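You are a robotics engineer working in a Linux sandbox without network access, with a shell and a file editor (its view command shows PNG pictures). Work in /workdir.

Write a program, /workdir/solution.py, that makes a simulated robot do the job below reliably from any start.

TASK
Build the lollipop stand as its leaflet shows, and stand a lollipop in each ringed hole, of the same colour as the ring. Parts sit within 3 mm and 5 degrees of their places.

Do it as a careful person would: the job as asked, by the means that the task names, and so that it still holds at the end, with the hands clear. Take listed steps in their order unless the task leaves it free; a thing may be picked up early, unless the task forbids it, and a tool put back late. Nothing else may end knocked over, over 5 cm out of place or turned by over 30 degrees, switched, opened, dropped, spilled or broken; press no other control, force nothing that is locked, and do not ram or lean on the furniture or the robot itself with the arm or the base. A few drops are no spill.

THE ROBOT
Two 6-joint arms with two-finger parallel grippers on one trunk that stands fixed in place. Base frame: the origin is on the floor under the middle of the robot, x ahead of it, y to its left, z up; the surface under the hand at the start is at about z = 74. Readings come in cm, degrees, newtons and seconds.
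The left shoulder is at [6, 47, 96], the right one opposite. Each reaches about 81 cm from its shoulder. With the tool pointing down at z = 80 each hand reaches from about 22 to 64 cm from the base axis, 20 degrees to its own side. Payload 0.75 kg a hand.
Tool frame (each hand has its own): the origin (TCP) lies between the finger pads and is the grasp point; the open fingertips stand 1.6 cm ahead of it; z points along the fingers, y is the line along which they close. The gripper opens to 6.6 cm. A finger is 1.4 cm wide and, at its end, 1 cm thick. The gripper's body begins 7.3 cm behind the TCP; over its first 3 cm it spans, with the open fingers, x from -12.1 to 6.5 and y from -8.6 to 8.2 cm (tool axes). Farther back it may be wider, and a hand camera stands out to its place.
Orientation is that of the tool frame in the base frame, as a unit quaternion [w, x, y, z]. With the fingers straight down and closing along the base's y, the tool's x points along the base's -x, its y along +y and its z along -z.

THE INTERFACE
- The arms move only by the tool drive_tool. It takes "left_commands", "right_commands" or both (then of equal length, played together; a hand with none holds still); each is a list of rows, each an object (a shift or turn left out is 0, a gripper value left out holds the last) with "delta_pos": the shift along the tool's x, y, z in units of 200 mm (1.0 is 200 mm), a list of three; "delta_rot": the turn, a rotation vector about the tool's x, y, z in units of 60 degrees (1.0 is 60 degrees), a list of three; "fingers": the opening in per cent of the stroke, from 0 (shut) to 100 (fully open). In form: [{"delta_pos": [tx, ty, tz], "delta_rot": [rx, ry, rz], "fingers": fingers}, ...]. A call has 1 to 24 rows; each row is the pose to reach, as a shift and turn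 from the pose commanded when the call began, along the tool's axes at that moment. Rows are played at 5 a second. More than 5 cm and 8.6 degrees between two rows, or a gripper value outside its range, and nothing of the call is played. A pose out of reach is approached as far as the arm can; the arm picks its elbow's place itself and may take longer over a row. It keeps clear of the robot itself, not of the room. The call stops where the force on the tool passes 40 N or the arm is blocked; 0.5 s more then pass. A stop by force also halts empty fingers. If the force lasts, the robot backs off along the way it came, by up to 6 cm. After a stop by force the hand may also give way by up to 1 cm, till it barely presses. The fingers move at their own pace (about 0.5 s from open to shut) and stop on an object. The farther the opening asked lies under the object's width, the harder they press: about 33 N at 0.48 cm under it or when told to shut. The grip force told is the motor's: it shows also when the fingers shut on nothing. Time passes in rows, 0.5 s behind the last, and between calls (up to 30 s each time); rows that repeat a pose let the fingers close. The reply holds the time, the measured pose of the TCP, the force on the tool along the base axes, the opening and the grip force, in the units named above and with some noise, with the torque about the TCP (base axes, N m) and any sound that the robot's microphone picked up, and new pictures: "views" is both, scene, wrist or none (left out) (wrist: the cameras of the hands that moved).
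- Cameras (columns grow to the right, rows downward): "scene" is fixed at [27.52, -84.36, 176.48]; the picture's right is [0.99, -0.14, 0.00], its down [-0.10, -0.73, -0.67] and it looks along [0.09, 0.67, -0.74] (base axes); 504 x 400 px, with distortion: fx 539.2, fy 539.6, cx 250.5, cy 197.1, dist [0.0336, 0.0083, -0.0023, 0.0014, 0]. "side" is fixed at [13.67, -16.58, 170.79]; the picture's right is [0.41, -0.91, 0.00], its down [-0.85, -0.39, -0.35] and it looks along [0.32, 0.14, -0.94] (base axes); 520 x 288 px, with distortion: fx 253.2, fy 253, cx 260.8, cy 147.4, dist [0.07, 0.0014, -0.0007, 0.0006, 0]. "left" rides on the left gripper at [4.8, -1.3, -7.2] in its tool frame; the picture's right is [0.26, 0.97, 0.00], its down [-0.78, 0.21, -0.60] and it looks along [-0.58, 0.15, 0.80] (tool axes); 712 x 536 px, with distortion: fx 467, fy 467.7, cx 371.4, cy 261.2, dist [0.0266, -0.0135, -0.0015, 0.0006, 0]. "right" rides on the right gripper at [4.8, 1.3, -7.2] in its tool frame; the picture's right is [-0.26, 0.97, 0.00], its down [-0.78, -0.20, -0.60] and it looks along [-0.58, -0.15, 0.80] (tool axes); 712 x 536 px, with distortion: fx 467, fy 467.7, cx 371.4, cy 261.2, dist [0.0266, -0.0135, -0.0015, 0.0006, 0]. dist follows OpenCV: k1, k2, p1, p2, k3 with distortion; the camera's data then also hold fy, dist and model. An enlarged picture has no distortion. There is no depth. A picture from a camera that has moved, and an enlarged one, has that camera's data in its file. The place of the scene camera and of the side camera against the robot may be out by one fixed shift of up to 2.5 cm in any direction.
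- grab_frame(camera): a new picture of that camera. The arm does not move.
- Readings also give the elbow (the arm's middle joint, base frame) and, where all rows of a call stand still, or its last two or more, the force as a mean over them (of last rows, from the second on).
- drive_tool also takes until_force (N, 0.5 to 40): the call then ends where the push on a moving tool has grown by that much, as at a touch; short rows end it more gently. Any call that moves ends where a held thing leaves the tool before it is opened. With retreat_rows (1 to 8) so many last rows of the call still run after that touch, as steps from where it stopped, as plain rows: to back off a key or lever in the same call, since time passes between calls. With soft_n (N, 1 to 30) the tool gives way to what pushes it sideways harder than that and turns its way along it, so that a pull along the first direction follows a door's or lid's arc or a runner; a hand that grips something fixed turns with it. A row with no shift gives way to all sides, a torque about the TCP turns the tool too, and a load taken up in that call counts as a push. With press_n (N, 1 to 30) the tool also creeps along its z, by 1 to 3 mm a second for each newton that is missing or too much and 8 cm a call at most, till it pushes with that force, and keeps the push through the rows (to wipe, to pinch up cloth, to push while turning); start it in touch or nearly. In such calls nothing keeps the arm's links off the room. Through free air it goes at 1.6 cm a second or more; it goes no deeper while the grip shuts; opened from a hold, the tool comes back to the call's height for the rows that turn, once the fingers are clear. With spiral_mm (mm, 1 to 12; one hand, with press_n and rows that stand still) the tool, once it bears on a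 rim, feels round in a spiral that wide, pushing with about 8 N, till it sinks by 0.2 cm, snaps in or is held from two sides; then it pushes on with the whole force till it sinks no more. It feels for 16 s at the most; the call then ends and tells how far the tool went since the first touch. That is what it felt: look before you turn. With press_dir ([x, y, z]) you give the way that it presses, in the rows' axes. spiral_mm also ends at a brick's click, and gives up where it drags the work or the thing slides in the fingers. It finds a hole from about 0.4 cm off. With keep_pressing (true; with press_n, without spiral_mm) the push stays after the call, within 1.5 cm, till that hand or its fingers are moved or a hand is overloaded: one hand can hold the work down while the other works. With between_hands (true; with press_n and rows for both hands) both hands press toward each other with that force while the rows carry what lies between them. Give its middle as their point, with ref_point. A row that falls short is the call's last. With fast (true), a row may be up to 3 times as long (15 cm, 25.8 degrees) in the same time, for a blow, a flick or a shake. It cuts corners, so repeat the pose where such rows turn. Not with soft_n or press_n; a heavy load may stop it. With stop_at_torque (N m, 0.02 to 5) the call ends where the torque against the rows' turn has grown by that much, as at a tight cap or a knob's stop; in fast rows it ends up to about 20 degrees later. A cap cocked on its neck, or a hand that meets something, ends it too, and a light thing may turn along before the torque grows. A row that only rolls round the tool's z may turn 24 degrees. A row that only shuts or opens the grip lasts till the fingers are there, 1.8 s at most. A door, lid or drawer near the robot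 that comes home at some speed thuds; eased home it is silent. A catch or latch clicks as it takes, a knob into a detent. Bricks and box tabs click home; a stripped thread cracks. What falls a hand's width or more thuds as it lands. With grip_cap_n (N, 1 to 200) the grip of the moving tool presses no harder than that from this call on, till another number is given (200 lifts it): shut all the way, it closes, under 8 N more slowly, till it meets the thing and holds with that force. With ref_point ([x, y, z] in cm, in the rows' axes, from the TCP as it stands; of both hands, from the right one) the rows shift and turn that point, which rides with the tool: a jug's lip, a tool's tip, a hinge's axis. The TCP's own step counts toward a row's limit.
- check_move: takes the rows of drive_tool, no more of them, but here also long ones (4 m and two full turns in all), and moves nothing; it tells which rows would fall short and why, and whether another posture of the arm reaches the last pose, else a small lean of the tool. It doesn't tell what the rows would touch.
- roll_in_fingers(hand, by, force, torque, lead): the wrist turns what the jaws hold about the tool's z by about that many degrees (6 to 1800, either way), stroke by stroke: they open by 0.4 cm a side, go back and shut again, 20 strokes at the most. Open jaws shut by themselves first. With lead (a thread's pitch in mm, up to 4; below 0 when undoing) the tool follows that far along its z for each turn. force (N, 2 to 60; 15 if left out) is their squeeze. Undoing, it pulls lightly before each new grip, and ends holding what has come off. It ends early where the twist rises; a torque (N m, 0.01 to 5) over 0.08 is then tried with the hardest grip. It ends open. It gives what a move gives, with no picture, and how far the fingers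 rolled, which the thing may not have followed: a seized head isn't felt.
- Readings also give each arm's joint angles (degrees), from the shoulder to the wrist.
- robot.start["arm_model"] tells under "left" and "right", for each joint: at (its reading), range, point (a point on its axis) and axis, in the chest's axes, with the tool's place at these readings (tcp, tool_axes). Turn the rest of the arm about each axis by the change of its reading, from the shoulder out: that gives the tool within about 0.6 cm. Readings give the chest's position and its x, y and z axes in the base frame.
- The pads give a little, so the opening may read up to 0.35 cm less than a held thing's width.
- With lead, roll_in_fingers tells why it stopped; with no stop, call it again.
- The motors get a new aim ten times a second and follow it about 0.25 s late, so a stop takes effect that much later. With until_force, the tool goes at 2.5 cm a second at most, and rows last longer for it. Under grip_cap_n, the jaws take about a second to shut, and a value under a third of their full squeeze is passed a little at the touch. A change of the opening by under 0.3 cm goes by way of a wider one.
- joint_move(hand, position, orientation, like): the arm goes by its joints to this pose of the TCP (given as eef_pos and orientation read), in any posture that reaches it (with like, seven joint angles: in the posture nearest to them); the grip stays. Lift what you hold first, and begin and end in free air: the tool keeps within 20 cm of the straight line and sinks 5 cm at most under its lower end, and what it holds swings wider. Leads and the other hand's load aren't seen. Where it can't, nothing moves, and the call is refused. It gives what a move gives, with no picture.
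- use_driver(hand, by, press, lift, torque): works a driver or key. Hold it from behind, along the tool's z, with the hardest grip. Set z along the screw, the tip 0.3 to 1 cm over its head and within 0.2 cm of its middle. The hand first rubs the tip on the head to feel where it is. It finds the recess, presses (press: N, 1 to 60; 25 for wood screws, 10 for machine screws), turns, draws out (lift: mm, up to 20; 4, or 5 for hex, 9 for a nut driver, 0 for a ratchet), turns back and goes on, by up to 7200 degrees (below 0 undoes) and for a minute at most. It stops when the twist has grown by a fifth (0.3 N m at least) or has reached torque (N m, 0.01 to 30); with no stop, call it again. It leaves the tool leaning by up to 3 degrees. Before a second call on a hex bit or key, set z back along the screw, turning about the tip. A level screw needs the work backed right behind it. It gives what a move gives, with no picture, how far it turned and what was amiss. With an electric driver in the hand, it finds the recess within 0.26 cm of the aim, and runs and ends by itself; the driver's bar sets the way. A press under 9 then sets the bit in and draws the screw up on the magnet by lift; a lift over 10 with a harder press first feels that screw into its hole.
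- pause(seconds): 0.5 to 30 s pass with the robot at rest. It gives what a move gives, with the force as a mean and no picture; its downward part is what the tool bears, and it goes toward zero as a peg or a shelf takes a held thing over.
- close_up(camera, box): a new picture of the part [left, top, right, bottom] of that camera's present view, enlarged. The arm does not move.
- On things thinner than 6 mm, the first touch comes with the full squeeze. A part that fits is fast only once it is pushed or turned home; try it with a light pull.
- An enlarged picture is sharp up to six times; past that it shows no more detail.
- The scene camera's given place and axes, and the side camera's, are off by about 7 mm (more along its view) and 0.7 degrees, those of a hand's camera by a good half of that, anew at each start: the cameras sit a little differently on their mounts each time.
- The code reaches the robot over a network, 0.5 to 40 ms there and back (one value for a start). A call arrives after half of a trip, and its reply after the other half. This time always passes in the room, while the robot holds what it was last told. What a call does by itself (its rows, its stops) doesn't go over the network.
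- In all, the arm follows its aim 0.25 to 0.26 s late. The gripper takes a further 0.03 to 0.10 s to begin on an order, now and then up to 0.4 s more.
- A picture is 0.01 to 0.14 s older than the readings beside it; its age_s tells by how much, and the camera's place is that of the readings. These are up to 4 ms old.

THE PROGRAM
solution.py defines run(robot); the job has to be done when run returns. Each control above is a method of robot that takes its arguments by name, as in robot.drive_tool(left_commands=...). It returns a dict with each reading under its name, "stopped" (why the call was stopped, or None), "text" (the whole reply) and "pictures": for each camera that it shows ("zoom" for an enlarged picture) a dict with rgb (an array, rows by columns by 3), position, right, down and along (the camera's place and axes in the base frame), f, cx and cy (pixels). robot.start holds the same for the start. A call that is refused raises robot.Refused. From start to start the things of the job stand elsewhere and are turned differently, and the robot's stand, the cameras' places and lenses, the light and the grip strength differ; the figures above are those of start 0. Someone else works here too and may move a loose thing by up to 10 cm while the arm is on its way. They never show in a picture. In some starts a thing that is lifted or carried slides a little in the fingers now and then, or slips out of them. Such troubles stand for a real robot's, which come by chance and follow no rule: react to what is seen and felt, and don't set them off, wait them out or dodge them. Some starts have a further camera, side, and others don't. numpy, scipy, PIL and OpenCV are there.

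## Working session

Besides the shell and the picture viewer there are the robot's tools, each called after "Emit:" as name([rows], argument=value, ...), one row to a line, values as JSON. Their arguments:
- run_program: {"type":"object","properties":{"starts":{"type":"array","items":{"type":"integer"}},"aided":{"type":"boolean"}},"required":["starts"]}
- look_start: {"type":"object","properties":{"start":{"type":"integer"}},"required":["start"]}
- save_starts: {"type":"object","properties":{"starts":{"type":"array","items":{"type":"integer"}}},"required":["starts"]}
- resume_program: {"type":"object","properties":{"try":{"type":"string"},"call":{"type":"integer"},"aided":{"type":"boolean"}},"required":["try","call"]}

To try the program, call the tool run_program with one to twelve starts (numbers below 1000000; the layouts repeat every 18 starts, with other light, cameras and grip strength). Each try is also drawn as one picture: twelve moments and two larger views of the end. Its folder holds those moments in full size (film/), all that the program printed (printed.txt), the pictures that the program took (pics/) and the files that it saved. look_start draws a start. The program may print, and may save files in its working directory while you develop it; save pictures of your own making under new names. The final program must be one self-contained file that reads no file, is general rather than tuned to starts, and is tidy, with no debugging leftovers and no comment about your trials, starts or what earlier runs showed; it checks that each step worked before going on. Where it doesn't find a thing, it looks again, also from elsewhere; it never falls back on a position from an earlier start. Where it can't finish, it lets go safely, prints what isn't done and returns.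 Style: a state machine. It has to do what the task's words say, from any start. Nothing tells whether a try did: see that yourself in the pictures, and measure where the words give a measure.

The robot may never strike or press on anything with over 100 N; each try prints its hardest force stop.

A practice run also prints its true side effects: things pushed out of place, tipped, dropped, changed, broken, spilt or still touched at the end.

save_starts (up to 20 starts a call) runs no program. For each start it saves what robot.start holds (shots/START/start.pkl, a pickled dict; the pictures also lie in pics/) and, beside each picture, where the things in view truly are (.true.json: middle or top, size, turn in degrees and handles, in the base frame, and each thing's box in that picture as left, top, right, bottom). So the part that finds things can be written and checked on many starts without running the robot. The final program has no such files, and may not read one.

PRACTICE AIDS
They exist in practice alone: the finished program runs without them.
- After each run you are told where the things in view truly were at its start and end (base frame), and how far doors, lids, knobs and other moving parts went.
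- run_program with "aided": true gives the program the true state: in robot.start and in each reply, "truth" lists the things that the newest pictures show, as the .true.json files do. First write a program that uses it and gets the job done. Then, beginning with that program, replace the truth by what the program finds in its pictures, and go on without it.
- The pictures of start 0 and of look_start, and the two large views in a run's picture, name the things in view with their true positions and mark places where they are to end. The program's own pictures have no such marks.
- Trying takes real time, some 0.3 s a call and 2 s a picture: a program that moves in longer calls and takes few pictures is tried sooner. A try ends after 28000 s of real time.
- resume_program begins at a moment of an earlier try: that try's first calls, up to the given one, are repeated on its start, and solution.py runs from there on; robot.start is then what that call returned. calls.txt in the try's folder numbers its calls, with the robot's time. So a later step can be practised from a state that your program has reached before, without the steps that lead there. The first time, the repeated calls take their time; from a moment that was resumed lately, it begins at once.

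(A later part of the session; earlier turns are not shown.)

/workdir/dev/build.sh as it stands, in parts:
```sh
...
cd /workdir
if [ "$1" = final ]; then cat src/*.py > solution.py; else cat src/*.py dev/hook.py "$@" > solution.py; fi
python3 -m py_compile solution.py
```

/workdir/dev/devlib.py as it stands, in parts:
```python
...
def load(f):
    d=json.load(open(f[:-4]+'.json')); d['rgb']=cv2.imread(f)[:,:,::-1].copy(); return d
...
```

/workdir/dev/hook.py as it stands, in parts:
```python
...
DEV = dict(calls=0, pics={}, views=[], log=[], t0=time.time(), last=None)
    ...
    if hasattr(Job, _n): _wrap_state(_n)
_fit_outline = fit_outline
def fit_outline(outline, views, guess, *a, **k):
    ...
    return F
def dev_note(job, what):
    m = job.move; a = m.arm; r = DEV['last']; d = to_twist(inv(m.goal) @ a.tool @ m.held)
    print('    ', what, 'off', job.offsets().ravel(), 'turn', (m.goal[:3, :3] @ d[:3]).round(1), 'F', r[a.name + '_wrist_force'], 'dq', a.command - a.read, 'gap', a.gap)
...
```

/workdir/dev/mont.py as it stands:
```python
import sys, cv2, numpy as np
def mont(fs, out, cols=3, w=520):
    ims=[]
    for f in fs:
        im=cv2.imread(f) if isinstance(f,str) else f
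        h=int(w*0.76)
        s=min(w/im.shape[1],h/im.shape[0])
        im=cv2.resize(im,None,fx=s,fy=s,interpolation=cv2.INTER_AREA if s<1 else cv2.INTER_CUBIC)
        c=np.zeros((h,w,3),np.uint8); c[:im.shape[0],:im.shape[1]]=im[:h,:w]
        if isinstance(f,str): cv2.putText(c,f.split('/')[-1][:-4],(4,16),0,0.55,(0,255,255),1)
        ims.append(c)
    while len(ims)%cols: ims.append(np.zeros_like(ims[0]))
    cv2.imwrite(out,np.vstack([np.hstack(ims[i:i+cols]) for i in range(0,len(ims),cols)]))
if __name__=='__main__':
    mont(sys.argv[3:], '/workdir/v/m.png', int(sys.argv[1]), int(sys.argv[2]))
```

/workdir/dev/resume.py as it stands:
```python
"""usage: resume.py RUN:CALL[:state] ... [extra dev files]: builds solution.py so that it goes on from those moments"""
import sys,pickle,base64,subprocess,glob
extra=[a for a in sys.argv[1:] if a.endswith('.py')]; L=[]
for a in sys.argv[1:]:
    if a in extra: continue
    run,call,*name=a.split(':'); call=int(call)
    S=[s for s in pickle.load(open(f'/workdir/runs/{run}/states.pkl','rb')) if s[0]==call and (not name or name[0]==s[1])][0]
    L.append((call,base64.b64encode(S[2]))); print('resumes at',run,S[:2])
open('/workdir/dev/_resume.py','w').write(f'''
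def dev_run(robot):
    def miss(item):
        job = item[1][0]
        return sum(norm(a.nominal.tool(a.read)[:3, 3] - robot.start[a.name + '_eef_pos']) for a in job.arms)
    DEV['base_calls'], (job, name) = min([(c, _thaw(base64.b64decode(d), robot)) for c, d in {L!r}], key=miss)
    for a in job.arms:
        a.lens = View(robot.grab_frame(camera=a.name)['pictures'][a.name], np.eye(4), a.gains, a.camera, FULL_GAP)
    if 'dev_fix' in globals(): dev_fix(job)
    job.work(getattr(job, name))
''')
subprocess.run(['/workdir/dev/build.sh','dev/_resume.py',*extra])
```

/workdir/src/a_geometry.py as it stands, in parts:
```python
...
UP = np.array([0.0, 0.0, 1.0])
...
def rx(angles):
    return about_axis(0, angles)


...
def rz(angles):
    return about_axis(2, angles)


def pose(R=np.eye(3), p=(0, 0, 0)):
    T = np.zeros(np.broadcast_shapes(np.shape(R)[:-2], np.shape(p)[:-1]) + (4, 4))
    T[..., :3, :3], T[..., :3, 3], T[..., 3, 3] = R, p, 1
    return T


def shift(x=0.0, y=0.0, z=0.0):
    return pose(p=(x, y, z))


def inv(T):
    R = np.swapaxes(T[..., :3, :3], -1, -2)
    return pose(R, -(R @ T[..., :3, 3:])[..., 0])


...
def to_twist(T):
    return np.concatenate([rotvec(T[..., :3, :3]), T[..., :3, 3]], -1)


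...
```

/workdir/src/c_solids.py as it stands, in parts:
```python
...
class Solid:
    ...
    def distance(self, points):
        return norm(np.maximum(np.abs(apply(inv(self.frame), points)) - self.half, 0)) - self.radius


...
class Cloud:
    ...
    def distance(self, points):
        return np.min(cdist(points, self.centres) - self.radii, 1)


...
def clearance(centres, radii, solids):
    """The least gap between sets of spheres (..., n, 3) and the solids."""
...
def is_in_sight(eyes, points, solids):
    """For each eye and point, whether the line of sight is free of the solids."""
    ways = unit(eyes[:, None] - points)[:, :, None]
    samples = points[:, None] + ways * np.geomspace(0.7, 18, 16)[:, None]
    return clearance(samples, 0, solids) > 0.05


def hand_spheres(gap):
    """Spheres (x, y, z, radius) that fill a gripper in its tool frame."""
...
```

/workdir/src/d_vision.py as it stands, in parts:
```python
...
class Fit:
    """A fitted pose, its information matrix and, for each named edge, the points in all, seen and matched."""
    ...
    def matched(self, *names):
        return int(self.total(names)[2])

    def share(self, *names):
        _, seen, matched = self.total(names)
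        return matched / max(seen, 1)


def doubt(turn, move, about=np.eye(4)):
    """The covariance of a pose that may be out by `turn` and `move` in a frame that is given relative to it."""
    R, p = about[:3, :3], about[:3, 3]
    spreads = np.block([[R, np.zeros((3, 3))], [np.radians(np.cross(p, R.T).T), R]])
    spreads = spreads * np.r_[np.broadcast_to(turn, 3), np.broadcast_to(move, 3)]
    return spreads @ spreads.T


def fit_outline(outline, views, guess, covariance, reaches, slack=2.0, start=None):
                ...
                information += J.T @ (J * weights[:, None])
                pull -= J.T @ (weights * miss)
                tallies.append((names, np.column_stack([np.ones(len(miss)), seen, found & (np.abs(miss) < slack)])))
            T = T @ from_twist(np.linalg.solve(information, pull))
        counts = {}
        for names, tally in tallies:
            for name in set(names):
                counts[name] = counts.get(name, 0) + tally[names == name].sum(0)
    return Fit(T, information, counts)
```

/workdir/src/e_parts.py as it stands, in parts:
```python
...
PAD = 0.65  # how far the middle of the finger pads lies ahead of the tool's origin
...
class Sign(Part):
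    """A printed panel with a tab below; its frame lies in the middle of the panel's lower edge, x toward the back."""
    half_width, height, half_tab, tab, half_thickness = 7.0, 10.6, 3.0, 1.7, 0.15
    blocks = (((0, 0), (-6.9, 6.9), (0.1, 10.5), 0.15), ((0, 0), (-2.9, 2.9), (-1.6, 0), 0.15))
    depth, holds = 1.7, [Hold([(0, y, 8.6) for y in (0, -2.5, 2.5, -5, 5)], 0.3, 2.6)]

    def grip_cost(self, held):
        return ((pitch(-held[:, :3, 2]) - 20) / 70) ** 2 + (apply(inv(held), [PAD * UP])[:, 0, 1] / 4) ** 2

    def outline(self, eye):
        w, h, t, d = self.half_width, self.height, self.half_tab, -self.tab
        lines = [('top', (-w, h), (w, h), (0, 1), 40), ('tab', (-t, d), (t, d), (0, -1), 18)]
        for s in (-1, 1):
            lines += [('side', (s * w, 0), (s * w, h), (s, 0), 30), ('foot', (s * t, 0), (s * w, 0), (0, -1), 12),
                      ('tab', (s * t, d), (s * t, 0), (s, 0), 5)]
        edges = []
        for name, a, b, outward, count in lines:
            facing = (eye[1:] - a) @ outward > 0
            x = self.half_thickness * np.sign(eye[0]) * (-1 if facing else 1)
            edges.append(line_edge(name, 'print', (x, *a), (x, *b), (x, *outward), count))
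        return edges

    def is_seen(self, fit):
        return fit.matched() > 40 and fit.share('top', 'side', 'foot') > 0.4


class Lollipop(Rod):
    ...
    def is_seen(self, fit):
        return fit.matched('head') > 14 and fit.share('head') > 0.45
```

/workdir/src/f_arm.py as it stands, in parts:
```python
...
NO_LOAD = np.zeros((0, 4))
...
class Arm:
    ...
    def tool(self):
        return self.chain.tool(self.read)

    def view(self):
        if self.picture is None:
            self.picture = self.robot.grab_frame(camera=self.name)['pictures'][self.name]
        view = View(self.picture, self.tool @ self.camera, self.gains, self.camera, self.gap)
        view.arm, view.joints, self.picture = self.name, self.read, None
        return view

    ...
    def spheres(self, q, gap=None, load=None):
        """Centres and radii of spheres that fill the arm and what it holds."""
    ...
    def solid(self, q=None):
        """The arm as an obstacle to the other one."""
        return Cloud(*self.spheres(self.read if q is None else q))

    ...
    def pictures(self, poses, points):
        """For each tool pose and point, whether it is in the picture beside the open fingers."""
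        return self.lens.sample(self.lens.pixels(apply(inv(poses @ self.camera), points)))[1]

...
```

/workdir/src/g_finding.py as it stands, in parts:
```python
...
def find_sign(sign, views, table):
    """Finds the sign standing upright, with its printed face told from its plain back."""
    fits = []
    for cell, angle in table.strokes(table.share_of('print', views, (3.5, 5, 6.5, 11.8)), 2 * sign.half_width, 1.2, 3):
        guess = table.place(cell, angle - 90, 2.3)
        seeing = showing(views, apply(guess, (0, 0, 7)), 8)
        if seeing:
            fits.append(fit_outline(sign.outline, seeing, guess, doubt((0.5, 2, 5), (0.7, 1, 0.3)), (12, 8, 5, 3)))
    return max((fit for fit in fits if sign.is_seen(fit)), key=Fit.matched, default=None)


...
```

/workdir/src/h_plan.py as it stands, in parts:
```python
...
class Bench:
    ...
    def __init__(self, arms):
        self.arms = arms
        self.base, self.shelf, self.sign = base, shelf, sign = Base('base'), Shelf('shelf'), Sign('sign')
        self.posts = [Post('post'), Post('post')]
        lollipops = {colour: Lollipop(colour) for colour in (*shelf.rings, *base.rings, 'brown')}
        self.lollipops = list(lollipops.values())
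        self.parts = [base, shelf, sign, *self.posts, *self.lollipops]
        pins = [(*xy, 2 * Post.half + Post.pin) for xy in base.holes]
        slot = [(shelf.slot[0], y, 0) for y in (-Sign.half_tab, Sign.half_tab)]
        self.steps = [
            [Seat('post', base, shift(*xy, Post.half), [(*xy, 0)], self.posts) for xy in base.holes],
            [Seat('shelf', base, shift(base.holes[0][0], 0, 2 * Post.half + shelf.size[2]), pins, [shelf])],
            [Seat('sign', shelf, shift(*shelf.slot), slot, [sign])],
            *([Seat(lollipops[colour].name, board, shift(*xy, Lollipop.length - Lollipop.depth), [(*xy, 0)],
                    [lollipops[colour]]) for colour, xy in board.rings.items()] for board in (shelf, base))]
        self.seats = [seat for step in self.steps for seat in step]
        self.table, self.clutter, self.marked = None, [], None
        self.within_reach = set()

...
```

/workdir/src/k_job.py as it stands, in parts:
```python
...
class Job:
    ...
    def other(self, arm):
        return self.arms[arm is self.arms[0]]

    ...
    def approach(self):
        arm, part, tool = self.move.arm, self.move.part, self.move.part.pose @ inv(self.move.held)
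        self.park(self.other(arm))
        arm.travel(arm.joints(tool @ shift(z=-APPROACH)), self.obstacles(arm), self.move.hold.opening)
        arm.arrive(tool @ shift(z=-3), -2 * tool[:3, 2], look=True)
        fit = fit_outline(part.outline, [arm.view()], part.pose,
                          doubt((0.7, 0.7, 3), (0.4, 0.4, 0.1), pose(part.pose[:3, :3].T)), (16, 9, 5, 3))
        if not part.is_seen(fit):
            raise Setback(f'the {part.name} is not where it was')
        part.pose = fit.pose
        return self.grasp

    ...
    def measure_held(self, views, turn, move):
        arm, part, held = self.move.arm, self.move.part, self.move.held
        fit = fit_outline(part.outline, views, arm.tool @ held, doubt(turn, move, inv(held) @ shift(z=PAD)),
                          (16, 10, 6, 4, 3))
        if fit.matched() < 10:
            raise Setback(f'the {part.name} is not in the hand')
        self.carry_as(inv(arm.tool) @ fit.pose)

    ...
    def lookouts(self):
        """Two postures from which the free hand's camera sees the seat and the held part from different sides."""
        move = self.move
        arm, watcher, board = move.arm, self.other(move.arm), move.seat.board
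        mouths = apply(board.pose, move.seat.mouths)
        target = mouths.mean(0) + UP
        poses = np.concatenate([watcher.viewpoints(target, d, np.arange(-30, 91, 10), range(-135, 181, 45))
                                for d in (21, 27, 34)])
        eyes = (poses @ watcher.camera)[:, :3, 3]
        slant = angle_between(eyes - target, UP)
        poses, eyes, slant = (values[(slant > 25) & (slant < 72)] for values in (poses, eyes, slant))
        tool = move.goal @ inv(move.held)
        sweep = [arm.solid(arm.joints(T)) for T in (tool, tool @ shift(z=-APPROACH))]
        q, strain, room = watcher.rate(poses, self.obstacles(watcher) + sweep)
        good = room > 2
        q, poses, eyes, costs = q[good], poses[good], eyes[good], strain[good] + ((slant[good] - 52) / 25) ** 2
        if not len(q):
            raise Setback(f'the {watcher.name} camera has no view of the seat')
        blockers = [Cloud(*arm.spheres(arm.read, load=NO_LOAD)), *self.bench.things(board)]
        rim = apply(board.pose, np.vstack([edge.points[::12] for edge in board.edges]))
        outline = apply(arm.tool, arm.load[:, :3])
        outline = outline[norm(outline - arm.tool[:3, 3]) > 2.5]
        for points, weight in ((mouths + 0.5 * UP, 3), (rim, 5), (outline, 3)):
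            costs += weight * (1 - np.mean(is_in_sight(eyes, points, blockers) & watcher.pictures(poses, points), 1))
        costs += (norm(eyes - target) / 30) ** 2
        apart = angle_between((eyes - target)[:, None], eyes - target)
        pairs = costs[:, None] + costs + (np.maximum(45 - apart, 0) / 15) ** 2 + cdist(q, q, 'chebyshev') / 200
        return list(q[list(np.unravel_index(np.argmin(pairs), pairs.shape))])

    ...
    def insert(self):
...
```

```bash
cd /workdir; python3 - <<'E'
import re
def sub(f,a,b):
    s=open(f).read(); assert s.count(a)==1,(f,a,s.count(a)); open(f,'w').write(s.replace(a,b))
sub('src/c_solids.py','''    samples = points[:, None] + ways * np.geomspace(0.7, 18, 16)[:, None]
    return clearance(samples, 0, solids) > 0.05''','''    distances = np.geomspace(0.7, 18, 16)
    return clearance(points[:, None] + ways * distances[:, None], 0.08 * distances, solids) > 0''')
sub('src/d_vision.py','''    return Fit(T, information, counts)
''','''    return Fit(T, information, counts)


def fit_swung(outline, views, guess, covariance, hinge, swings):
    """The best of the fits that begin with the thing swung by these angles about the z axis of a hinge."""
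    fits = [fit_outline(outline, views, guess, covariance, (16, 10, 6, 4, 3), start=start)
            for start in hinge @ pose(rz(swings)) @ inv(hinge) @ guess]
    return fits[np.argmax([fit.matched() - 0.15 * abs(swing) for fit, swing in zip(fits, swings)])]
''')
sub('src/e_parts.py',"depth, holds = 1.7, [Hold","depth, holds = 1.45, [Hold")
sub('src/e_parts.py',"return fit.matched('head') > 14 and fit.share('head') > 0.45","return fit.matched('head') > 14 and max(fit.share('head'), fit.share('stick')) > 0.45")
sub('src/h_plan.py',"shift(*shelf.slot), slot","shift(*shelf.slot, Sign.tab - Sign.depth), slot")
sub('src/g_finding.py','"""Finds the sign standing upright, with its printed face told from its plain back."""','"""Finds the sign standing upright."""')
sub('src/k_job.py','''        fit = fit_outline(part.outline, [arm.view()], part.pose,
                          doubt((0.7, 0.7, 3), (0.4, 0.4, 0.1), pose(part.pose[:3, :3].T)), (16, 9, 5, 3))
''','''        hinge = pose(p=part.pose[:3, 3])
        fit = fit_swung(part.outline, [arm.view()], part.pose,
                        doubt((0.7, 0.7, 8), (0.4, 0.4, 0.1), inv(part.pose) @ hinge), hinge, range(-18, 19, 6))
''')
sub('src/k_job.py','''        fit = fit_outline(part.outline, views, arm.tool @ held, doubt(turn, move, inv(held) @ shift(z=PAD)),
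                          (16, 10, 6, 4, 3))
''','''        fit = fit_swung(part.outline, views, arm.tool @ held, doubt(turn, move, inv(held) @ shift(z=PAD)),
                        arm.tool @ pose(rx(-90), PAD * UP), range(-18, 19, 6))
''')
sub('src/k_job.py','''        for points, weight in ((mouths + 0.5 * UP, 3), (rim, 5), (outline, 3)):
            costs += weight * (1 - np.mean(is_in_sight(eyes, points, blockers) & watcher.pictures(poses, points), 1))
''','''        held = move.part.solids(arm.tool @ move.held)
        for points, solids, weight in ((mouths + 0.5 * UP, blockers, 3), (rim, blockers + held, 5), (outline, blockers, 3)):
            costs += weight * (1 - np.mean(is_in_sight(eyes, points, solids) & watcher.pictures(poses, points), 1))
''')
s=open('dev/hook.py').read()
a=s.index('_fit_outline = fit_outline'); b=s.index('def dev_note')
s=s[:a]+'''def _logged(f):
    def g(outline, views, guess, *a, **k):
        DEV['depth'] = DEV.get('depth', 0) + 1
        try: F = f(outline, views, guess, *a, **k)
        finally: DEV['depth'] -= 1
        if not DEV['depth'] and DEV['states'] and DEV['states'][-1][1] not in ('find_base', 'calibrate_arms', 'find_parts', 'survey'):
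            o = getattr(outline, '__self__', None)
            DEV['fits'].append(dict(call=DEV['calls'] + DEV['base_calls'], state=DEV['states'][-1][1], kind=type(o).__name__, name=getattr(o, 'name', '?'), views=[(v.id, v.at) for v in views], guess=guess, pose=F.pose, counts=F.counts))
            d = to_twist(inv(guess) @ F.pose)
            if DEV.get('loud', 1): print('     fit%d' % (len(DEV['fits']) - 1), getattr(o, 'name', '?'), 'turn', d[:3].round(1), 'move', F.pose[:3, 3] - guess[:3, 3], ' '.join('%s %d/%d' % (n, c[2], c[1]) for n, c in sorted(F.counts.items()) if c[1]))
        return F
    return g
fit_outline, fit_swung = _logged(fit_outline), _logged(fit_swung)
'''+s[b:]
open('dev/hook.py','w').write(s)
E
cat > dev/fix1.py <<'E'

def dev_fix(job):
    pass
DEV['stop'] = lambda job, name: name == 'choose' and sum(bool(s.part) for s in job.bench.seats) >= 8
E
grep -n "^\[" runs/016_start8/printed.txt | tail -5; python3 dev/resume.py 016_start8:123:choose dev/fix1.py
```

```text
75:[112 296s] align 
81:[116 314s] insert 
88:[120 318s] release 
91:[123 321s] choose 
92:[123 321s] approach ('pink lollipop', 'right', 0.5, 'seat')
resumes at 016_start8 (123, 'choose')
```

Emit:
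resume_program(try="runs/016_start8", call=123)

```text
start 8: the program ran to its end; ended at 512 s after 76 calls; force stops 0; side effects: lo purple is still touched; picture: runs/017_start8/film.png
truly, at the start (base frame, cm): stand post middle [36.4, -28.6, 79.5], turned -89.0 degrees; stand post middle [36.6, -35.6, 79.5], turned -89.0 degrees; stand shelf middle [33.6, -5.4, 74.9], turned -93.0 degrees; lollipop sign middle [45.7, -31.9, 80.7], turned -89.0 degrees; purple lollipop middle [55.1, -27.9, 74.9], turned -127.0 degrees; blue lollipop middle [62.8, 19.3, 74.9], turned 166.0 degrees; pink lollipop middle [58.3, 1.0, 74.9], turned -14.0 degrees; red lollipop middle [33.0, 16.2, 74.9], turned -28.0 degrees; yellow lollipop middle [32.7, 24.1, 74.9], turned 141.0 degrees; green lollipop middle [39.2, 23.8, 74.9], turned 121.0 degrees; orange lollipop middle [56.0, 26.2, 74.9], turned -5.0 degrees; brown lollipop middle [43.4, 9.7, 78.8], turned -129.0 degrees; stand base middle [46.8, -8.5, 75.3], turned -90.0 degrees; parts holder middle [41.0, -32.0, 75.0], turned -89.0 degrees; lollipop holder middle [46.8, 13.0, 75.0], turned -90.0 degrees; green toffee middle [38.5, -47.5, 75.2], turned -89.0 degrees
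truly, at the end (base frame, cm): stand post middle [50.5, -17.1, 80.1], turned 174.0 degrees; stand post middle [50.5, 0.1, 80.1], turned -56.0 degrees; stand shelf middle [50.7, -8.5, 84.5], turned -90.0 degrees; lollipop sign middle [52.8, -8.4, 90.1], turned -90.0 degrees; purple lollipop middle [50.2, -2.9, 89.8], turned 91.0 degrees; blue lollipop middle [50.3, -8.3, 88.4], turned 93.0 degrees; pink lollipop middle [27.8, -4.7, 74.5], turned 100.0 degrees; red lollipop middle [33.0, 16.2, 74.9], turned -28.0 degrees; yellow lollipop middle [32.7, 24.1, 74.9], turned 141.0 degrees; green lollipop middle [39.2, 23.8, 74.9], turned 121.0 degrees; orange lollipop middle [56.0, 26.2, 74.9], turned -5.0 degrees; brown lollipop middle [43.4, 9.7, 78.8], turned -129.0 degrees; lollipop holder middle [46.8, 13.0, 75.0], turned -90.0 degrees; stand base middle [46.8, -8.5, 75.3], turned -90.0 degrees; lollipop leaflet middle [73.2, -8.5, 87.3], turned -90.0 degrees; parts holder middle [40.8, -31.7, 75.0], turned -88.0 degrees

     fit19 blue lollipop turn [0.3 0.1 0. ] move [0.11 0.1  0.47] head 39/44 stick 24/38 tip 0/6
[173 444s] choose 
[173 444s] approach ('purple lollipop', 'right', 0.5, 'seat')
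     fit20 purple lollipop turn [-0.   0.2 -0. ] move [-0.03  0.04  0.08] head 28/47 stick 38/38 tip 6/6
[177 457s] grasp 
     fit21 purple lollipop turn [-3.9 -1.8  0. ] move [-0.44  0.33  0.07] head 28/32 stick 10/38 tip 0/6
[182 466s] carry 
[184 476s] align 
     fit22 purple lollipop turn [-0.5  4.   0.3] move [-0.24 -0.02  0.11] head 22/32 stick 28/38 tip 6/6
     fit23 shelf turn [-0.1 -0.  -0.1] move [ 0.01 -0.07  0.05] blue 16/36 pink 0/36 purple 34/36 rim 46/100
     fit24 shelf turn [-0. -0. -0.] move [0.03 0.03 0.01] blue 35/36 pink 26/36 purple 36/36 rim 72/100
     fit25 purple lollipop turn [-0.5 -1.3 -0. ] move [ 0.32 -0.02 -0.09] head 6/32 stick 45/80 tip 6/12
     hover off [0.07 0.2  2.67] turn [ 1.4 -1.9  0.9] F [-0.9, -3.0, 1.4] dq [-0.37 -0.05 -1.74  4.   -1.79 -4.4 ] gap 2.59
     hover off [0.19 0.57 2.98] turn [ 1.7 -2.1  0.4] F [-1.6, -1.9, 0.6] dq [-0.55 -0.42 -0.92  3.23 -2.12 -3.46] gap 2.59
     hover off [0.23 0.26 3.06] turn [ 2.  -2.3  0.3] F [-1.7, -3.0, 0.6] dq [-0.49 -0.22 -1.41  3.63 -2.23 -4.22] gap 2.59
     hover off [0.15 0.31 3.2 ] turn [ 1.9 -2.3  0.4] F [-1.5, -2.9, 1.1] dq [-0.58  0.04 -1.69  3.55 -2.21 -3.98] gap 2.59
     hover off [0.39 0.34 3.14] turn [ 2.2 -2.3  0.5] F [-3.1, -3.1, -0.1] dq [-0.39  0.01 -1.65  3.75 -1.92 -4.22] gap 2.59
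[193 502s] insert 
     entry off [0.29 0.58 2.02] turn [ 2.1 -2.2  0.5] F [-2.1, -2.3, 0.8] dq [-0.49 -0.2  -1.22  3.51 -2.02 -3.83] gap 2.59
     half off [0.51 0.67 1.85] turn [ 2.2 -2.7  0.5] F [-2.4, -2.9, 3.8] dq [-0.36 -0.06 -0.79  3.76 -2.11 -3.58] gap 2.59
     push 1 off [0.74 0.75 1.87] turn [ 2.5 -3.8  0.4] F [-2.4, -3.3, 7.0] dq [-0.3   0.12 -0.29  4.51 -2.91 -3.73] gap 2.59
     push 2 off [0.96 0.73 1.87] turn [ 3.  -3.8  0.2] F [-0.8, -1.1, 7.4] dq [-0.07  0.1   0.12  4.64 -2.98 -4.07] gap 2.59
     push 5 off [1.04 0.8  1.84] turn [ 3.  -3.7  0.2] F [-1.2, -0.4, 11.4] dq [-0.02  0.38  0.7   4.96 -3.32 -3.87] gap 2.59
     fit26 shelf turn [-0.1  0.   0.1] move [ 0.07 -0.28  0.15] blue 4/36 pink 4/36 purple 4/36 rim 24/100
EXCEPTION     self.measure_held(self.watch(1), 2, 0.3)
                      ~~~~~~~~~~^^^
  File "solution.py", line 1688, in watch
    raise Setback(f'the {board.name} is not where it was')
<run_path>.Setback: the shelf is not where it was

real 916 s, cpu 16 s
```

```bash
cd /workdir; cut -c1-190 runs/017_start8/printed.txt | head -62; rm -f v/m.png; cd dev; python3 fv.py 4 420 017_start8:2,3,6,7,8,9,18,25:z
```

```text
[125 320s] choose 
[125 320s] approach ('pink lollipop', 'right', 0.5, 'seat')
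     fit0 pink lollipop turn [-6.3 -0.1 -1. ] move [ 0.02 -0.11  0.13] head 20/48 stick 34/36 tip 6/6
[128 332s] grasp 
     fit1 pink lollipop turn [-0.7  1.3  0. ] move [-0.29  0.06  0.43] head 23/28 stick 21/32 tip 6/6
[131 337s] carry 
[133 346s] align 
     fit2 pink lollipop turn [ 0.6 -2.3 -0. ] move [ 0.04  0.   -0.05] head 20/30 stick 28/34 tip 3/6
     fit3 shelf turn [-0.  -0.  -0.1] move [0.06 0.16 0.08] blue 36/36 pink 34/36 purple 36/36 rim 63/100
     fit4 shelf turn [-0.   0.   0.1] move [-0.01  0.01  0.05] blue 36/36 pink 34/36 purple 36/36 rim 55/100
     fit5 pink lollipop turn [ 0.1 -1.8  0.1] move [ 0.15 -0.21 -0.64] head 25/82 stick 35/80 tip 1/12
     hover off [0.09 0.23 2.42] turn [0.3 0.1 0.5] F [0.1, 0.0, 1.3] dq [-0.38  0.38  0.58 -0.45  0.09  0.4 ] gap 2.6
     hover off [-0.    0.07  2.37] turn [-0.1  0.1  0.5] F [0.5, 0.3, 1.1] dq [-0.33  0.55  0.45 -0.37  0.37  0.7 ] gap 2.6
[139 368s] insert 
     entry off [0.07 0.14 1.32] turn [ 0.4 -0.   0.1] F [-0.2, 0.2, 1.9] dq [-0.29  0.55  0.63 -0.33  0.49  0.43] gap 2.6
     half off [0.36 0.08 1.35] turn [ 0.1 -1.2  0.2] F [-1.9, 0.2, 7.3] dq [-0.24  0.93  0.64  0.61 -0.08  0.39] gap 2.6
     push 1 off [0.62 0.13 1.37] turn [ 0.5 -2.   0.2] F [-0.9, -0.4, 11.7] dq [-0.17  1.41  0.89  1.22 -0.58  0.17] gap 2.6
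     push 2 off [0.76 0.13 1.36] turn [ 0.6 -2.1 -0.1] F [-1.3, -1.1, 13.5] dq [-0.08  1.34  1.25  1.28 -0.85  0.02] gap 2.6
     push 5 off [0.66 0.15 1.32] turn [ 0.7 -1.7 -0.1] F [-1.8, -1.2, 14.3] dq [-0.08  1.87  1.44  1.28 -0.98  0.24] gap 2.6
     fit6 shelf turn [-0.2  0.   0.3] move [ 0.6  -0.22  0.33] blue 36/36 pink 27/36 purple 30/36 rim 37/100
     fit7 pink lollipop turn [-0.1  0.   0. ] move [ 0.02 -0.15  0.39] head 18/43 stick 15/40 tip 2/6
     seen off [0.06 0.24 1.71] turn [ 0.9 -1.7 -0.3] F [-1.8, -1.2, 14.3] dq [-0.08  1.87  1.44  1.28 -0.98  0.24] gap 2.6
[145 378s] release 
     fit8 shelf turn [-0.2  0.  -0.1] move [-0.39 -0.01  0.36] blue 36/36 pink 30/36 purple 29/36 rim 48/100
     fit9 pink lollipop turn [ 0.1  1.1 -0. ] move [ 0.2  -0.02  0.  ] head 0/45 stick 8/38 tip 0/6
[148 382s] choose 
[148 382s] approach ('blue lollipop', 'left', 2.0, 'seat')
     fit10 blue lollipop turn [ 3.1 -0.   0.4] move [-0.13  0.19  0.21] head 31/48 stick 4/9
[153 397s] grasp 
     fit11 blue lollipop turn [-0.  0. -0.] move [-0.06  0.16 -0.09] head 28/34
[156 402s] carry 
[158 409s] align 
     fit12 blue lollipop turn [ 0.  -0.1 -0.1] move [ 0.2  -0.17 -0.22] head 11/31
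     fit13 shelf turn [-0.  -0.  -0.1] move [-0.2   0.2   0.03] blue 36/36 pink 36/36 purple 36/36 rim 73/100
     fit14 shelf turn [ 0. -0. -0.] move [-0.03 -0.01  0.04] blue 36/36 pink 36/36 purple 36/36 rim 70/100
     fit15 blue lollipop turn [ 9.6  7.1 -0.1] move [-0.17 -0.47 -0.39] head 22/81 stick 80/80 tip 9/12
     hover off [0.31 0.12 1.52] turn [ 0.6  0.  -0.2] F [4.5, -7.0, 1.4] dq [-0.41 -1.88  1.82  0.45 -0.68 -1.03] gap 2.53
     hover off [-0.09  0.09  1.45] turn [0.6 0.6 0.2] F [2.7, -4.7, -0.7] dq [-0.35 -2.57  2.33  0.72 -1.26 -0.98] gap 2.53
     hover off [-0.03  0.03  2.14] turn [ 0.3  0.  -0.1] F [5.0, -7.9, 0.6] dq [-0.31 -2.5   2.34  0.62 -1.33 -1.12] gap 2.53
[164 427s] insert 
     entry off [0.06 0.05 1.5 ] turn [-0.1  0.   0.1] F [4.9, -7.1, 1.2] dq [-0.39 -2.21  2.38  0.74 -1.58 -1.16] gap 2.53
     half off [ 0.2  -0.05  1.51] turn [-0.6 -0.8 -0.1] F [3.2, -5.6, 2.2] dq [-0.36 -1.28  1.35  0.14 -0.62 -0.87] gap 2.53
     push 1 off [ 0.23 -0.08  1.52] turn [-0.9 -1.3 -0.1] F [-1.9, 2.2, 4.8] dq [-0.28 -0.5   1.12 -0.33 -0.36 -0.56] gap 2.53
     push 2 off [-0.24 -0.32  1.5 ] turn [-1.2 -0.6  0.1] F [-2.2, 5.2, 1.9] dq [ 0.02 -0.31  1.38  0.09 -0.65 -0.25] gap 2.53
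     push 5 off [-0.21 -0.39  1.51] turn [-1.1 -0.9 -0.2] F [-0.5, -0.9, 7.9] dq [ 0.09  0.06  1.92 -0.31 -0.21 -0.46] gap 2.53
     fit16 shelf turn [-0. -0. -0.] move [-0.04 -0.08  0.04] blue 34/36 pink 36/36 purple 36/36 rim 67/100
     fit17 blue lollipop turn [0.8 1.8 0. ] move [0.09 0.17 0.18] head 22/44 stick 32/38 tip 6/6
     seen off [ 0.11 -0.22  1.69] turn [-1.8 -2.8 -0.1] F [0.3, -1.1, 7.6] dq [ 0.09  0.06  1.92 -0.31 -0.21 -0.46] gap 2.53
[170 438s] release 
     fit18 shelf turn [-0.  -0.   0.1] move [-0.03  0.03  0.05] blue 35/36 pink 36/36 purple 36/36 rim 69/100
     fit19 blue lollipop turn [0.3 0.1 0. ] move [0.11 0.1  0.47] head 39/44 stick 24/38 tip 0/6
[173 444s] choose 
[173 444s] approach ('purple lollipop', 'right', 0.5, 'seat')
     fit20 purple lollipop turn [-0.   0.2 -0. ] move [-0.03  0.04  0.08] head 28/47 stick 38/38 tip 6/6
[177 457s] grasp 
     fit21 purple lollipop turn [-3.9 -1.8  0. ] move [-0.44  0.33  0.07] head 28/32 stick 10/38 tip 0/6
[182 466s] carry 
[184 476s] align 
     fit22 purple lollipop turn [-0.5  4.   0.3] move [-0.24 -0.02  0.11] head 22/32 stick 28/38 tip 6/6
     fit23 shelf turn [-0.1 -0.  -0.1] move [ 0.01 -0.07  0.05] blue 16/36 pink 0/36 purple 34/36 rim 46/100
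     fit24 shelf turn [-0. -0. -0.] move [0.03 0.03 0.01] blue 35/36 pink 26/36 purple 36/36 rim 72/100
     fit25 purple lollipop turn [-0.5 -1.3 -0. ] move [ 0.32 -0.02 -0.09] head 6/32 stick 45/80 tip 6/12
```

View /workdir/v/m.png

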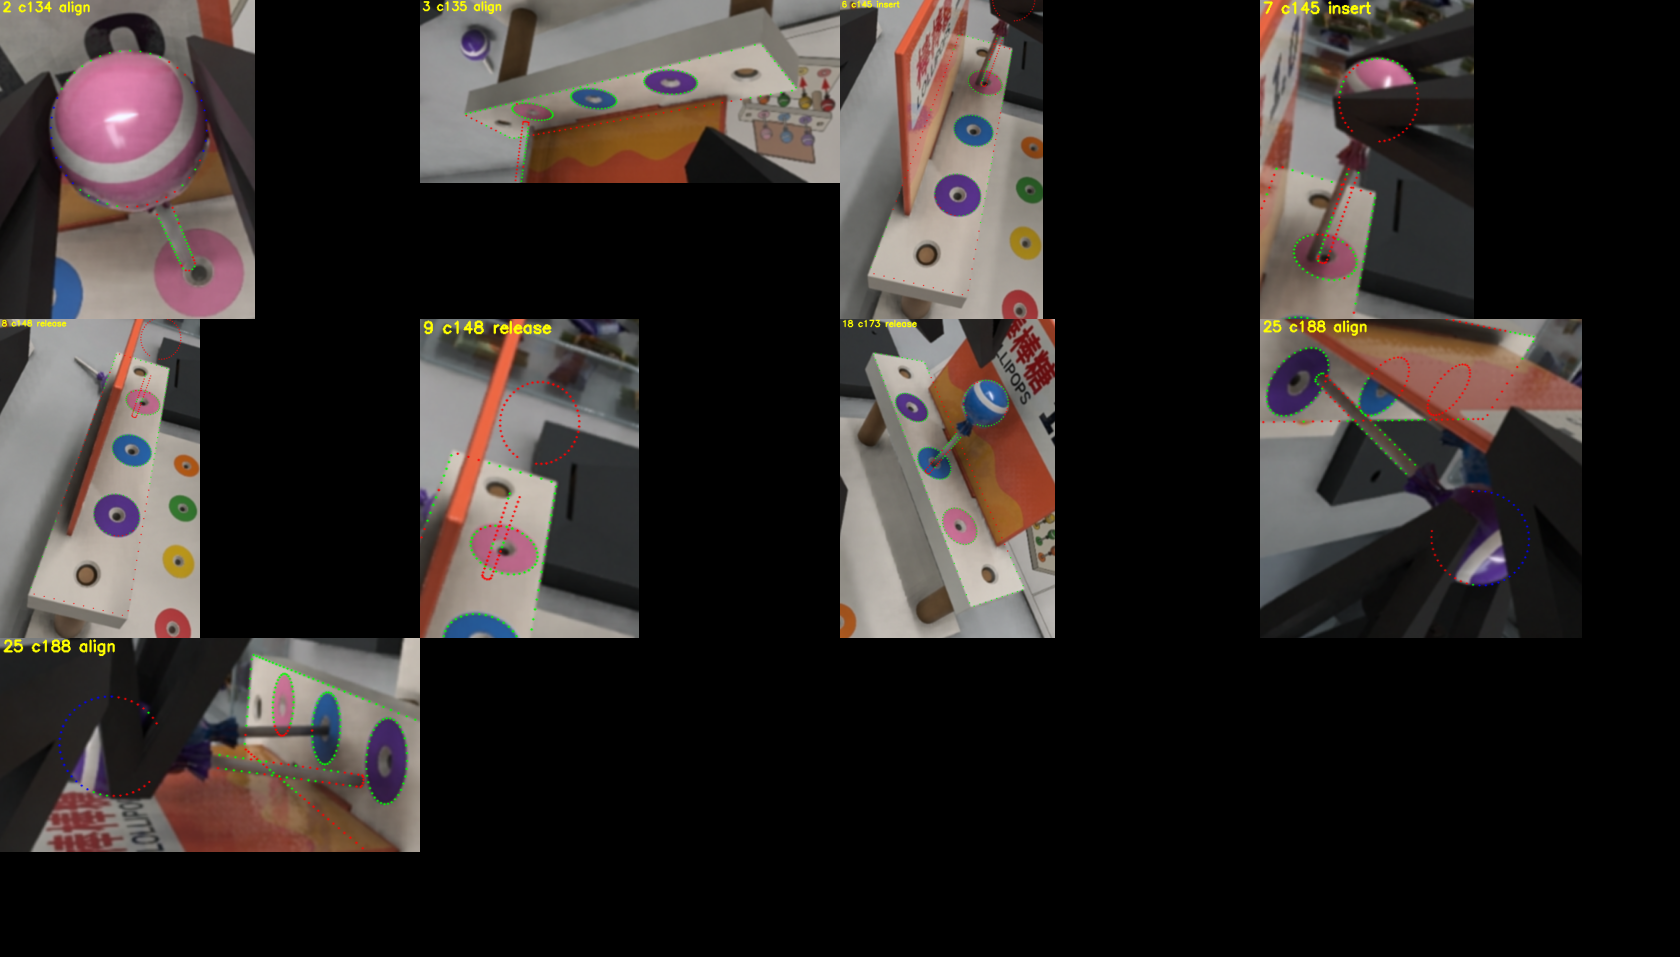

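```bash
cd /workdir; ls runs/017_start8/film runs/017_start8/pics | head -70 | tr '\n' ' '; rm -f v/m.png; cd dev; python3 fv.py 3 560 017_start8:12,13,14,22,23,24
```

```text
runs/017_start8/film: 00_133s.png 01_153s.png 02_172s.png 03_208s.png 04_234s.png 05_264s.png 06_295s.png 07_330s.png 08_368s.png 09_430s.png 10_478s.png 11_512s.png  runs/017_start8/pics: 157_left.json 157_left.png 158_right.json 158_right.png 159_left.json 159_left.png 163_right.json 163_right.png 166_right.json 166_right.png 169_right.json 169_right.png 171_left.json 171_left.png 173_left.json 173_left.png 182_left.json 182_left.png 185_left.json 185_left.png 191_left.json 191_left.png 194_left.json 194_left.png 198_left.json 198_left.png 199_right.json 199_right.png 200_right.json 200_right.png 210_right.json 210_right.png 213_right.json 213_right.png 218_right.json 218_right.png 223_right.json 223_right.png 226_right.json 226_right.png 228_left.json 228_left.png 230_left.json 230_left.png 242_left.json 242_left.png 
```

View /workdir/v/m.png

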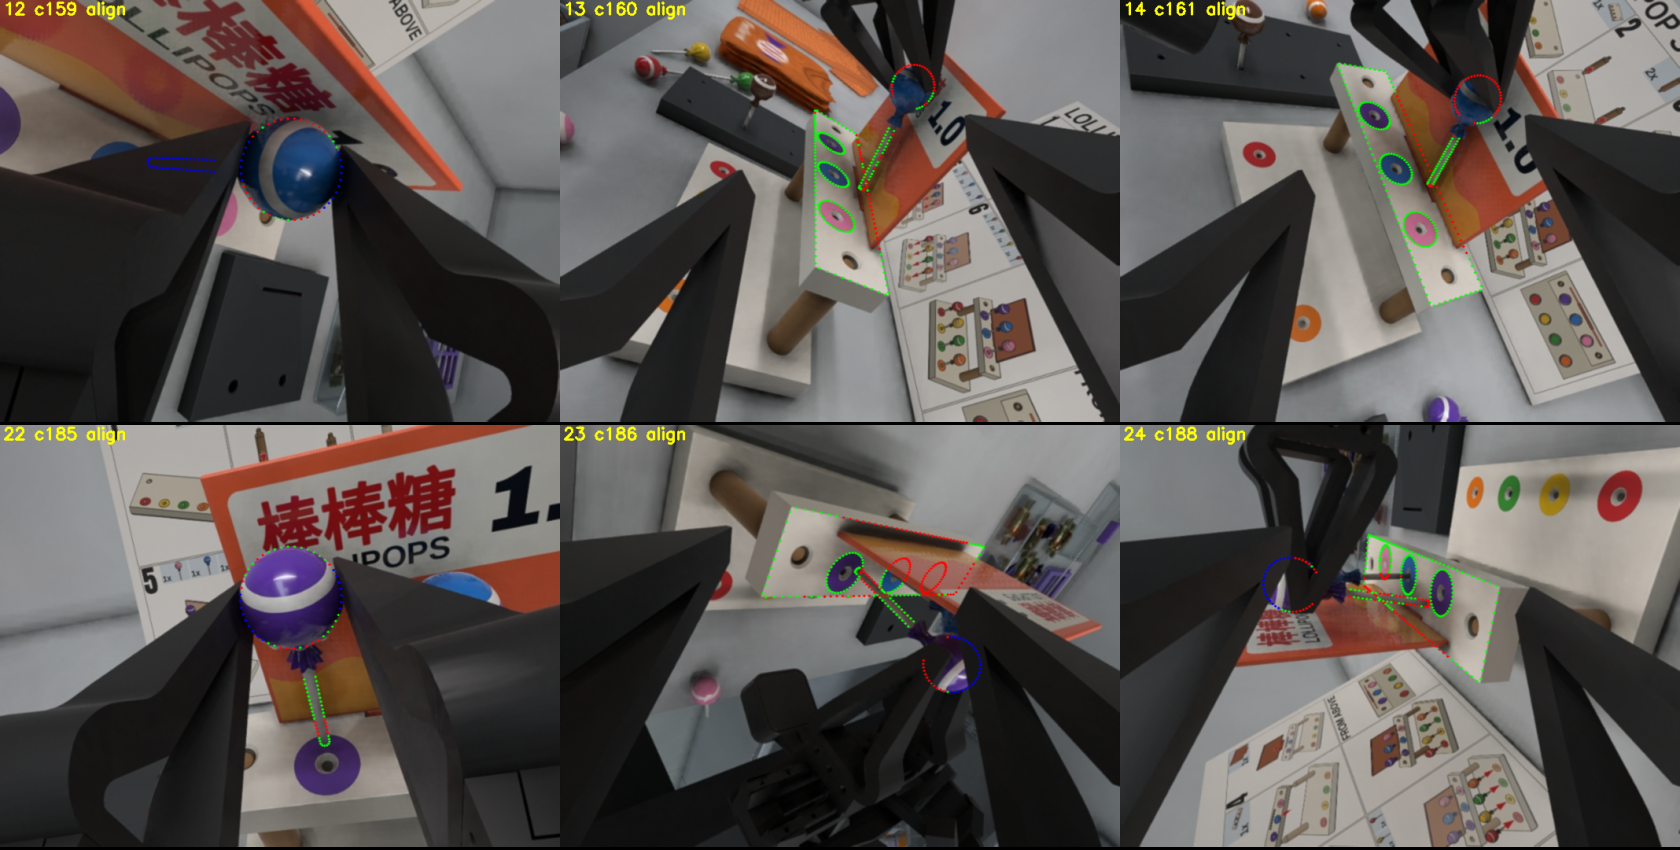

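```bash
cd /workdir; rm -f v/m.png; python3 - <<'E'
import cv2,sys
sys.path.insert(0,'dev')
from mont import mont
ims=[cv2.imread(f'runs/017_start8/film/{n}.png') for n in ('09_430s','11_512s')]
print(ims[0].shape)
ims+=[cv2.imread(f'runs/017_start8/pics/242_left.png')]
mont(ims,'v/m.png',3,600)
E
cd dev; cat > t27.py <<'E'
from devlib import *
import zlib,io
class U(pickle.Unpickler):
    def persistent_load(s,p): return globals()[p[1]] if p[0]=='class' else None
def state(run,call,name=None):
    S=[s for s in pickle.load(open(f'/workdir/runs/{run}/states.pkl','rb')) if s[0]==call and name in (None,s[1])][0]
    return U(io.BytesIO(zlib.decompress(S[2]))).load()[0]
if __name__=='__main__':
  for call in (164,193):
    j=state('017_start8',call); m=j.move; a=m.arm; w=j.other(a)
    c,r=a.spheres(a.read,load=NO_LOAD); print(call,a.name,a.read,w.read,'tool',a.tool[:3,3],a.tool[:3,2],a.tool[:3,1],'w',w.tool[:3,3],w.tool[:3,2])
    g=w.solid().distance(c)-r; print(' watcher',g.min(),np.argmin(g),c[np.argmin(g)])
    for p in j.bench.parts:
        if p.pose is not None:
            g=np.min([s.distance(c)-r for s in p.solids()],0)
            if g.min()<3: print(' ',p.name,g.min().round(2),hand_spheres(a.gap)[np.argmin(g)] if np.argmin(g)<len(hand_spheres(1)) else 'link')
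E
python3 t27.py
```

```text
(400, 640, 3)
164 left [-58.55  55.79  32.43  27.72  56.63  94.05] [ 31.45   2.68 136.21 139.04  38.44 -20.12] tool [49.22 -7.9  94.44] [ 0.61 -0.29 -0.73] [ 0.16 -0.86  0.48] w [ 39.72 -17.26  97.39] [ 0.54  0.79 -0.29]
 watcher 3.1453410540805695 41 [ 43.81 -11.97 103.54]
  sign 1.08 [0.25 1.76 1.1  0.5 ]
  pink lollipop 2.99 [-0.25  1.76  1.1   0.5 ]
193 right [  62.1    44.94   82.01 -105.01   66.02  -53.79] [-25.91  47.36  69.01 -72.14  76.46  22.22] tool [49.08 -3.53 93.85] [ 1.    0.   -0.07] [ 0.01 -1.    0.05] w [47.76  6.9  92.14] [-0.31 -0.89 -0.34]
 watcher 3.3068996182093207 42 [40.36  3.51 95.58]
  sign 1.2 [0.25 1.79 1.1  0.5 ]
  blue lollipop 1.88 [-0.8   1.99 -0.7   0.7 ]
```

View /workdir/v/m.png

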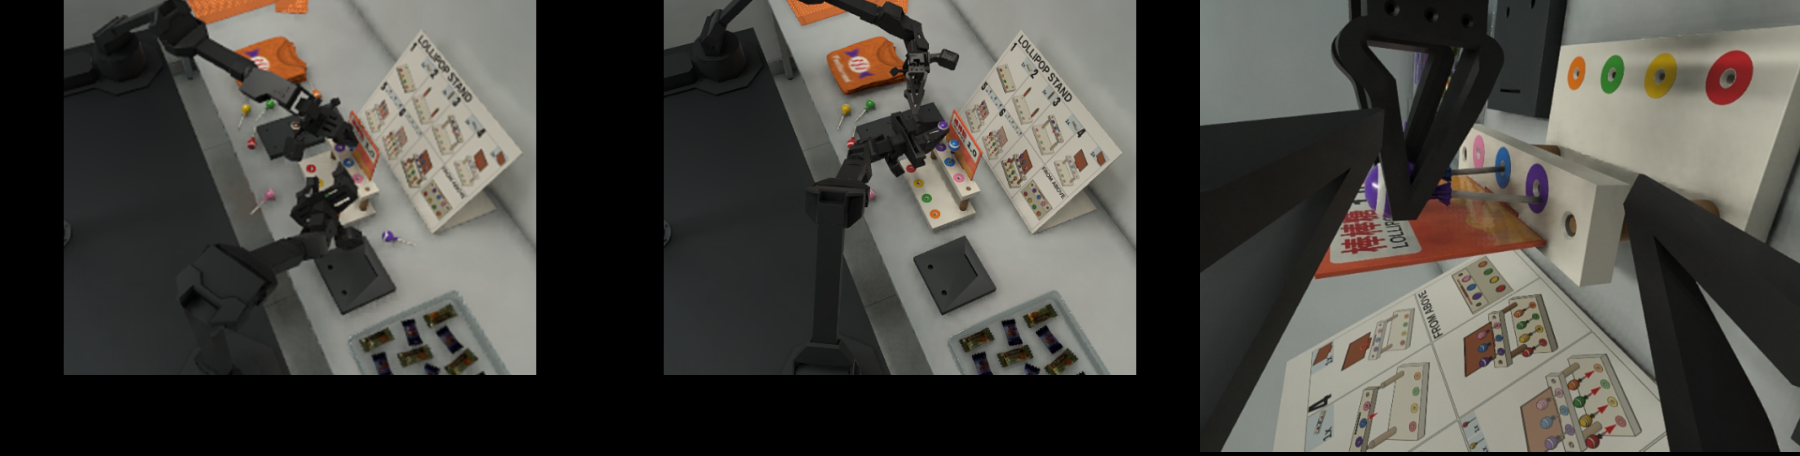

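```bash
cd /workdir; tail -14 runs/017_start8/calls.txt | cut -c1-260; cd dev; python3 - <<'E'
from devlib import *
L=pickle.load(open('/workdir/runs/017_start8/log.pkl','rb'))
print([k for k in L[-3][3]])
for n,name,kw,r in L:
    if name=='drive_tool' and (33<=n<=42 or n>=60):
        h,c,q=r['cmd']; o='left' if h=='right' else 'right'
        print(n+123,h[0],len(kw[h+'_commands']),r['clock'],'dq',(c-q).round(1),'F',r[h+'_wrist_force'],'oF',r[o+'_wrist_force'],r[o+'_eef_pos'])
E
```

```text
186 484.6 s drive_tool
187 490.1 s drive_tool
188 491.4 s drive_tool
189 493.8 s drive_tool
190 495.8 s drive_tool
191 497.7 s drive_tool
192 499.6 s drive_tool
193 501.5 s drive_tool
194 503.5 s drive_tool
195 504.4 s drive_tool
196 505.3 s drive_tool
197 508.7 s drive_tool
198 512.0 s drive_tool
199 512.0 s grab_frame
['stopped', 'clock', 'left_eef_pos', 'left_orientation', 'left_wrist_force', 'left_torque', 'left_finger_gap', 'left_grasp_force', 'left_joint angles', 'left_elbow', 'right_eef_pos', 'right_orientation', 'right_wrist_force', 'right_torque', 'right_finger_gap', 'right_grasp_force', 'right_joint angles', 'right_elbow', "right joints allow a turn about the tool's z of", 'chest position', 'chest axes', 'cmd']
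156 l 5 401.7 dq [ 0.  -1.9  1.   0.4 -0.3 -0. ] F [5.1, -1.4, -1.5] oF [0.7, -0.5, -0.5] [36.03, -51.32, 103.24]Traceback (most recent call last):
  File "<stdin>", line 6, in <module>
KeyError: 'cmd'
```

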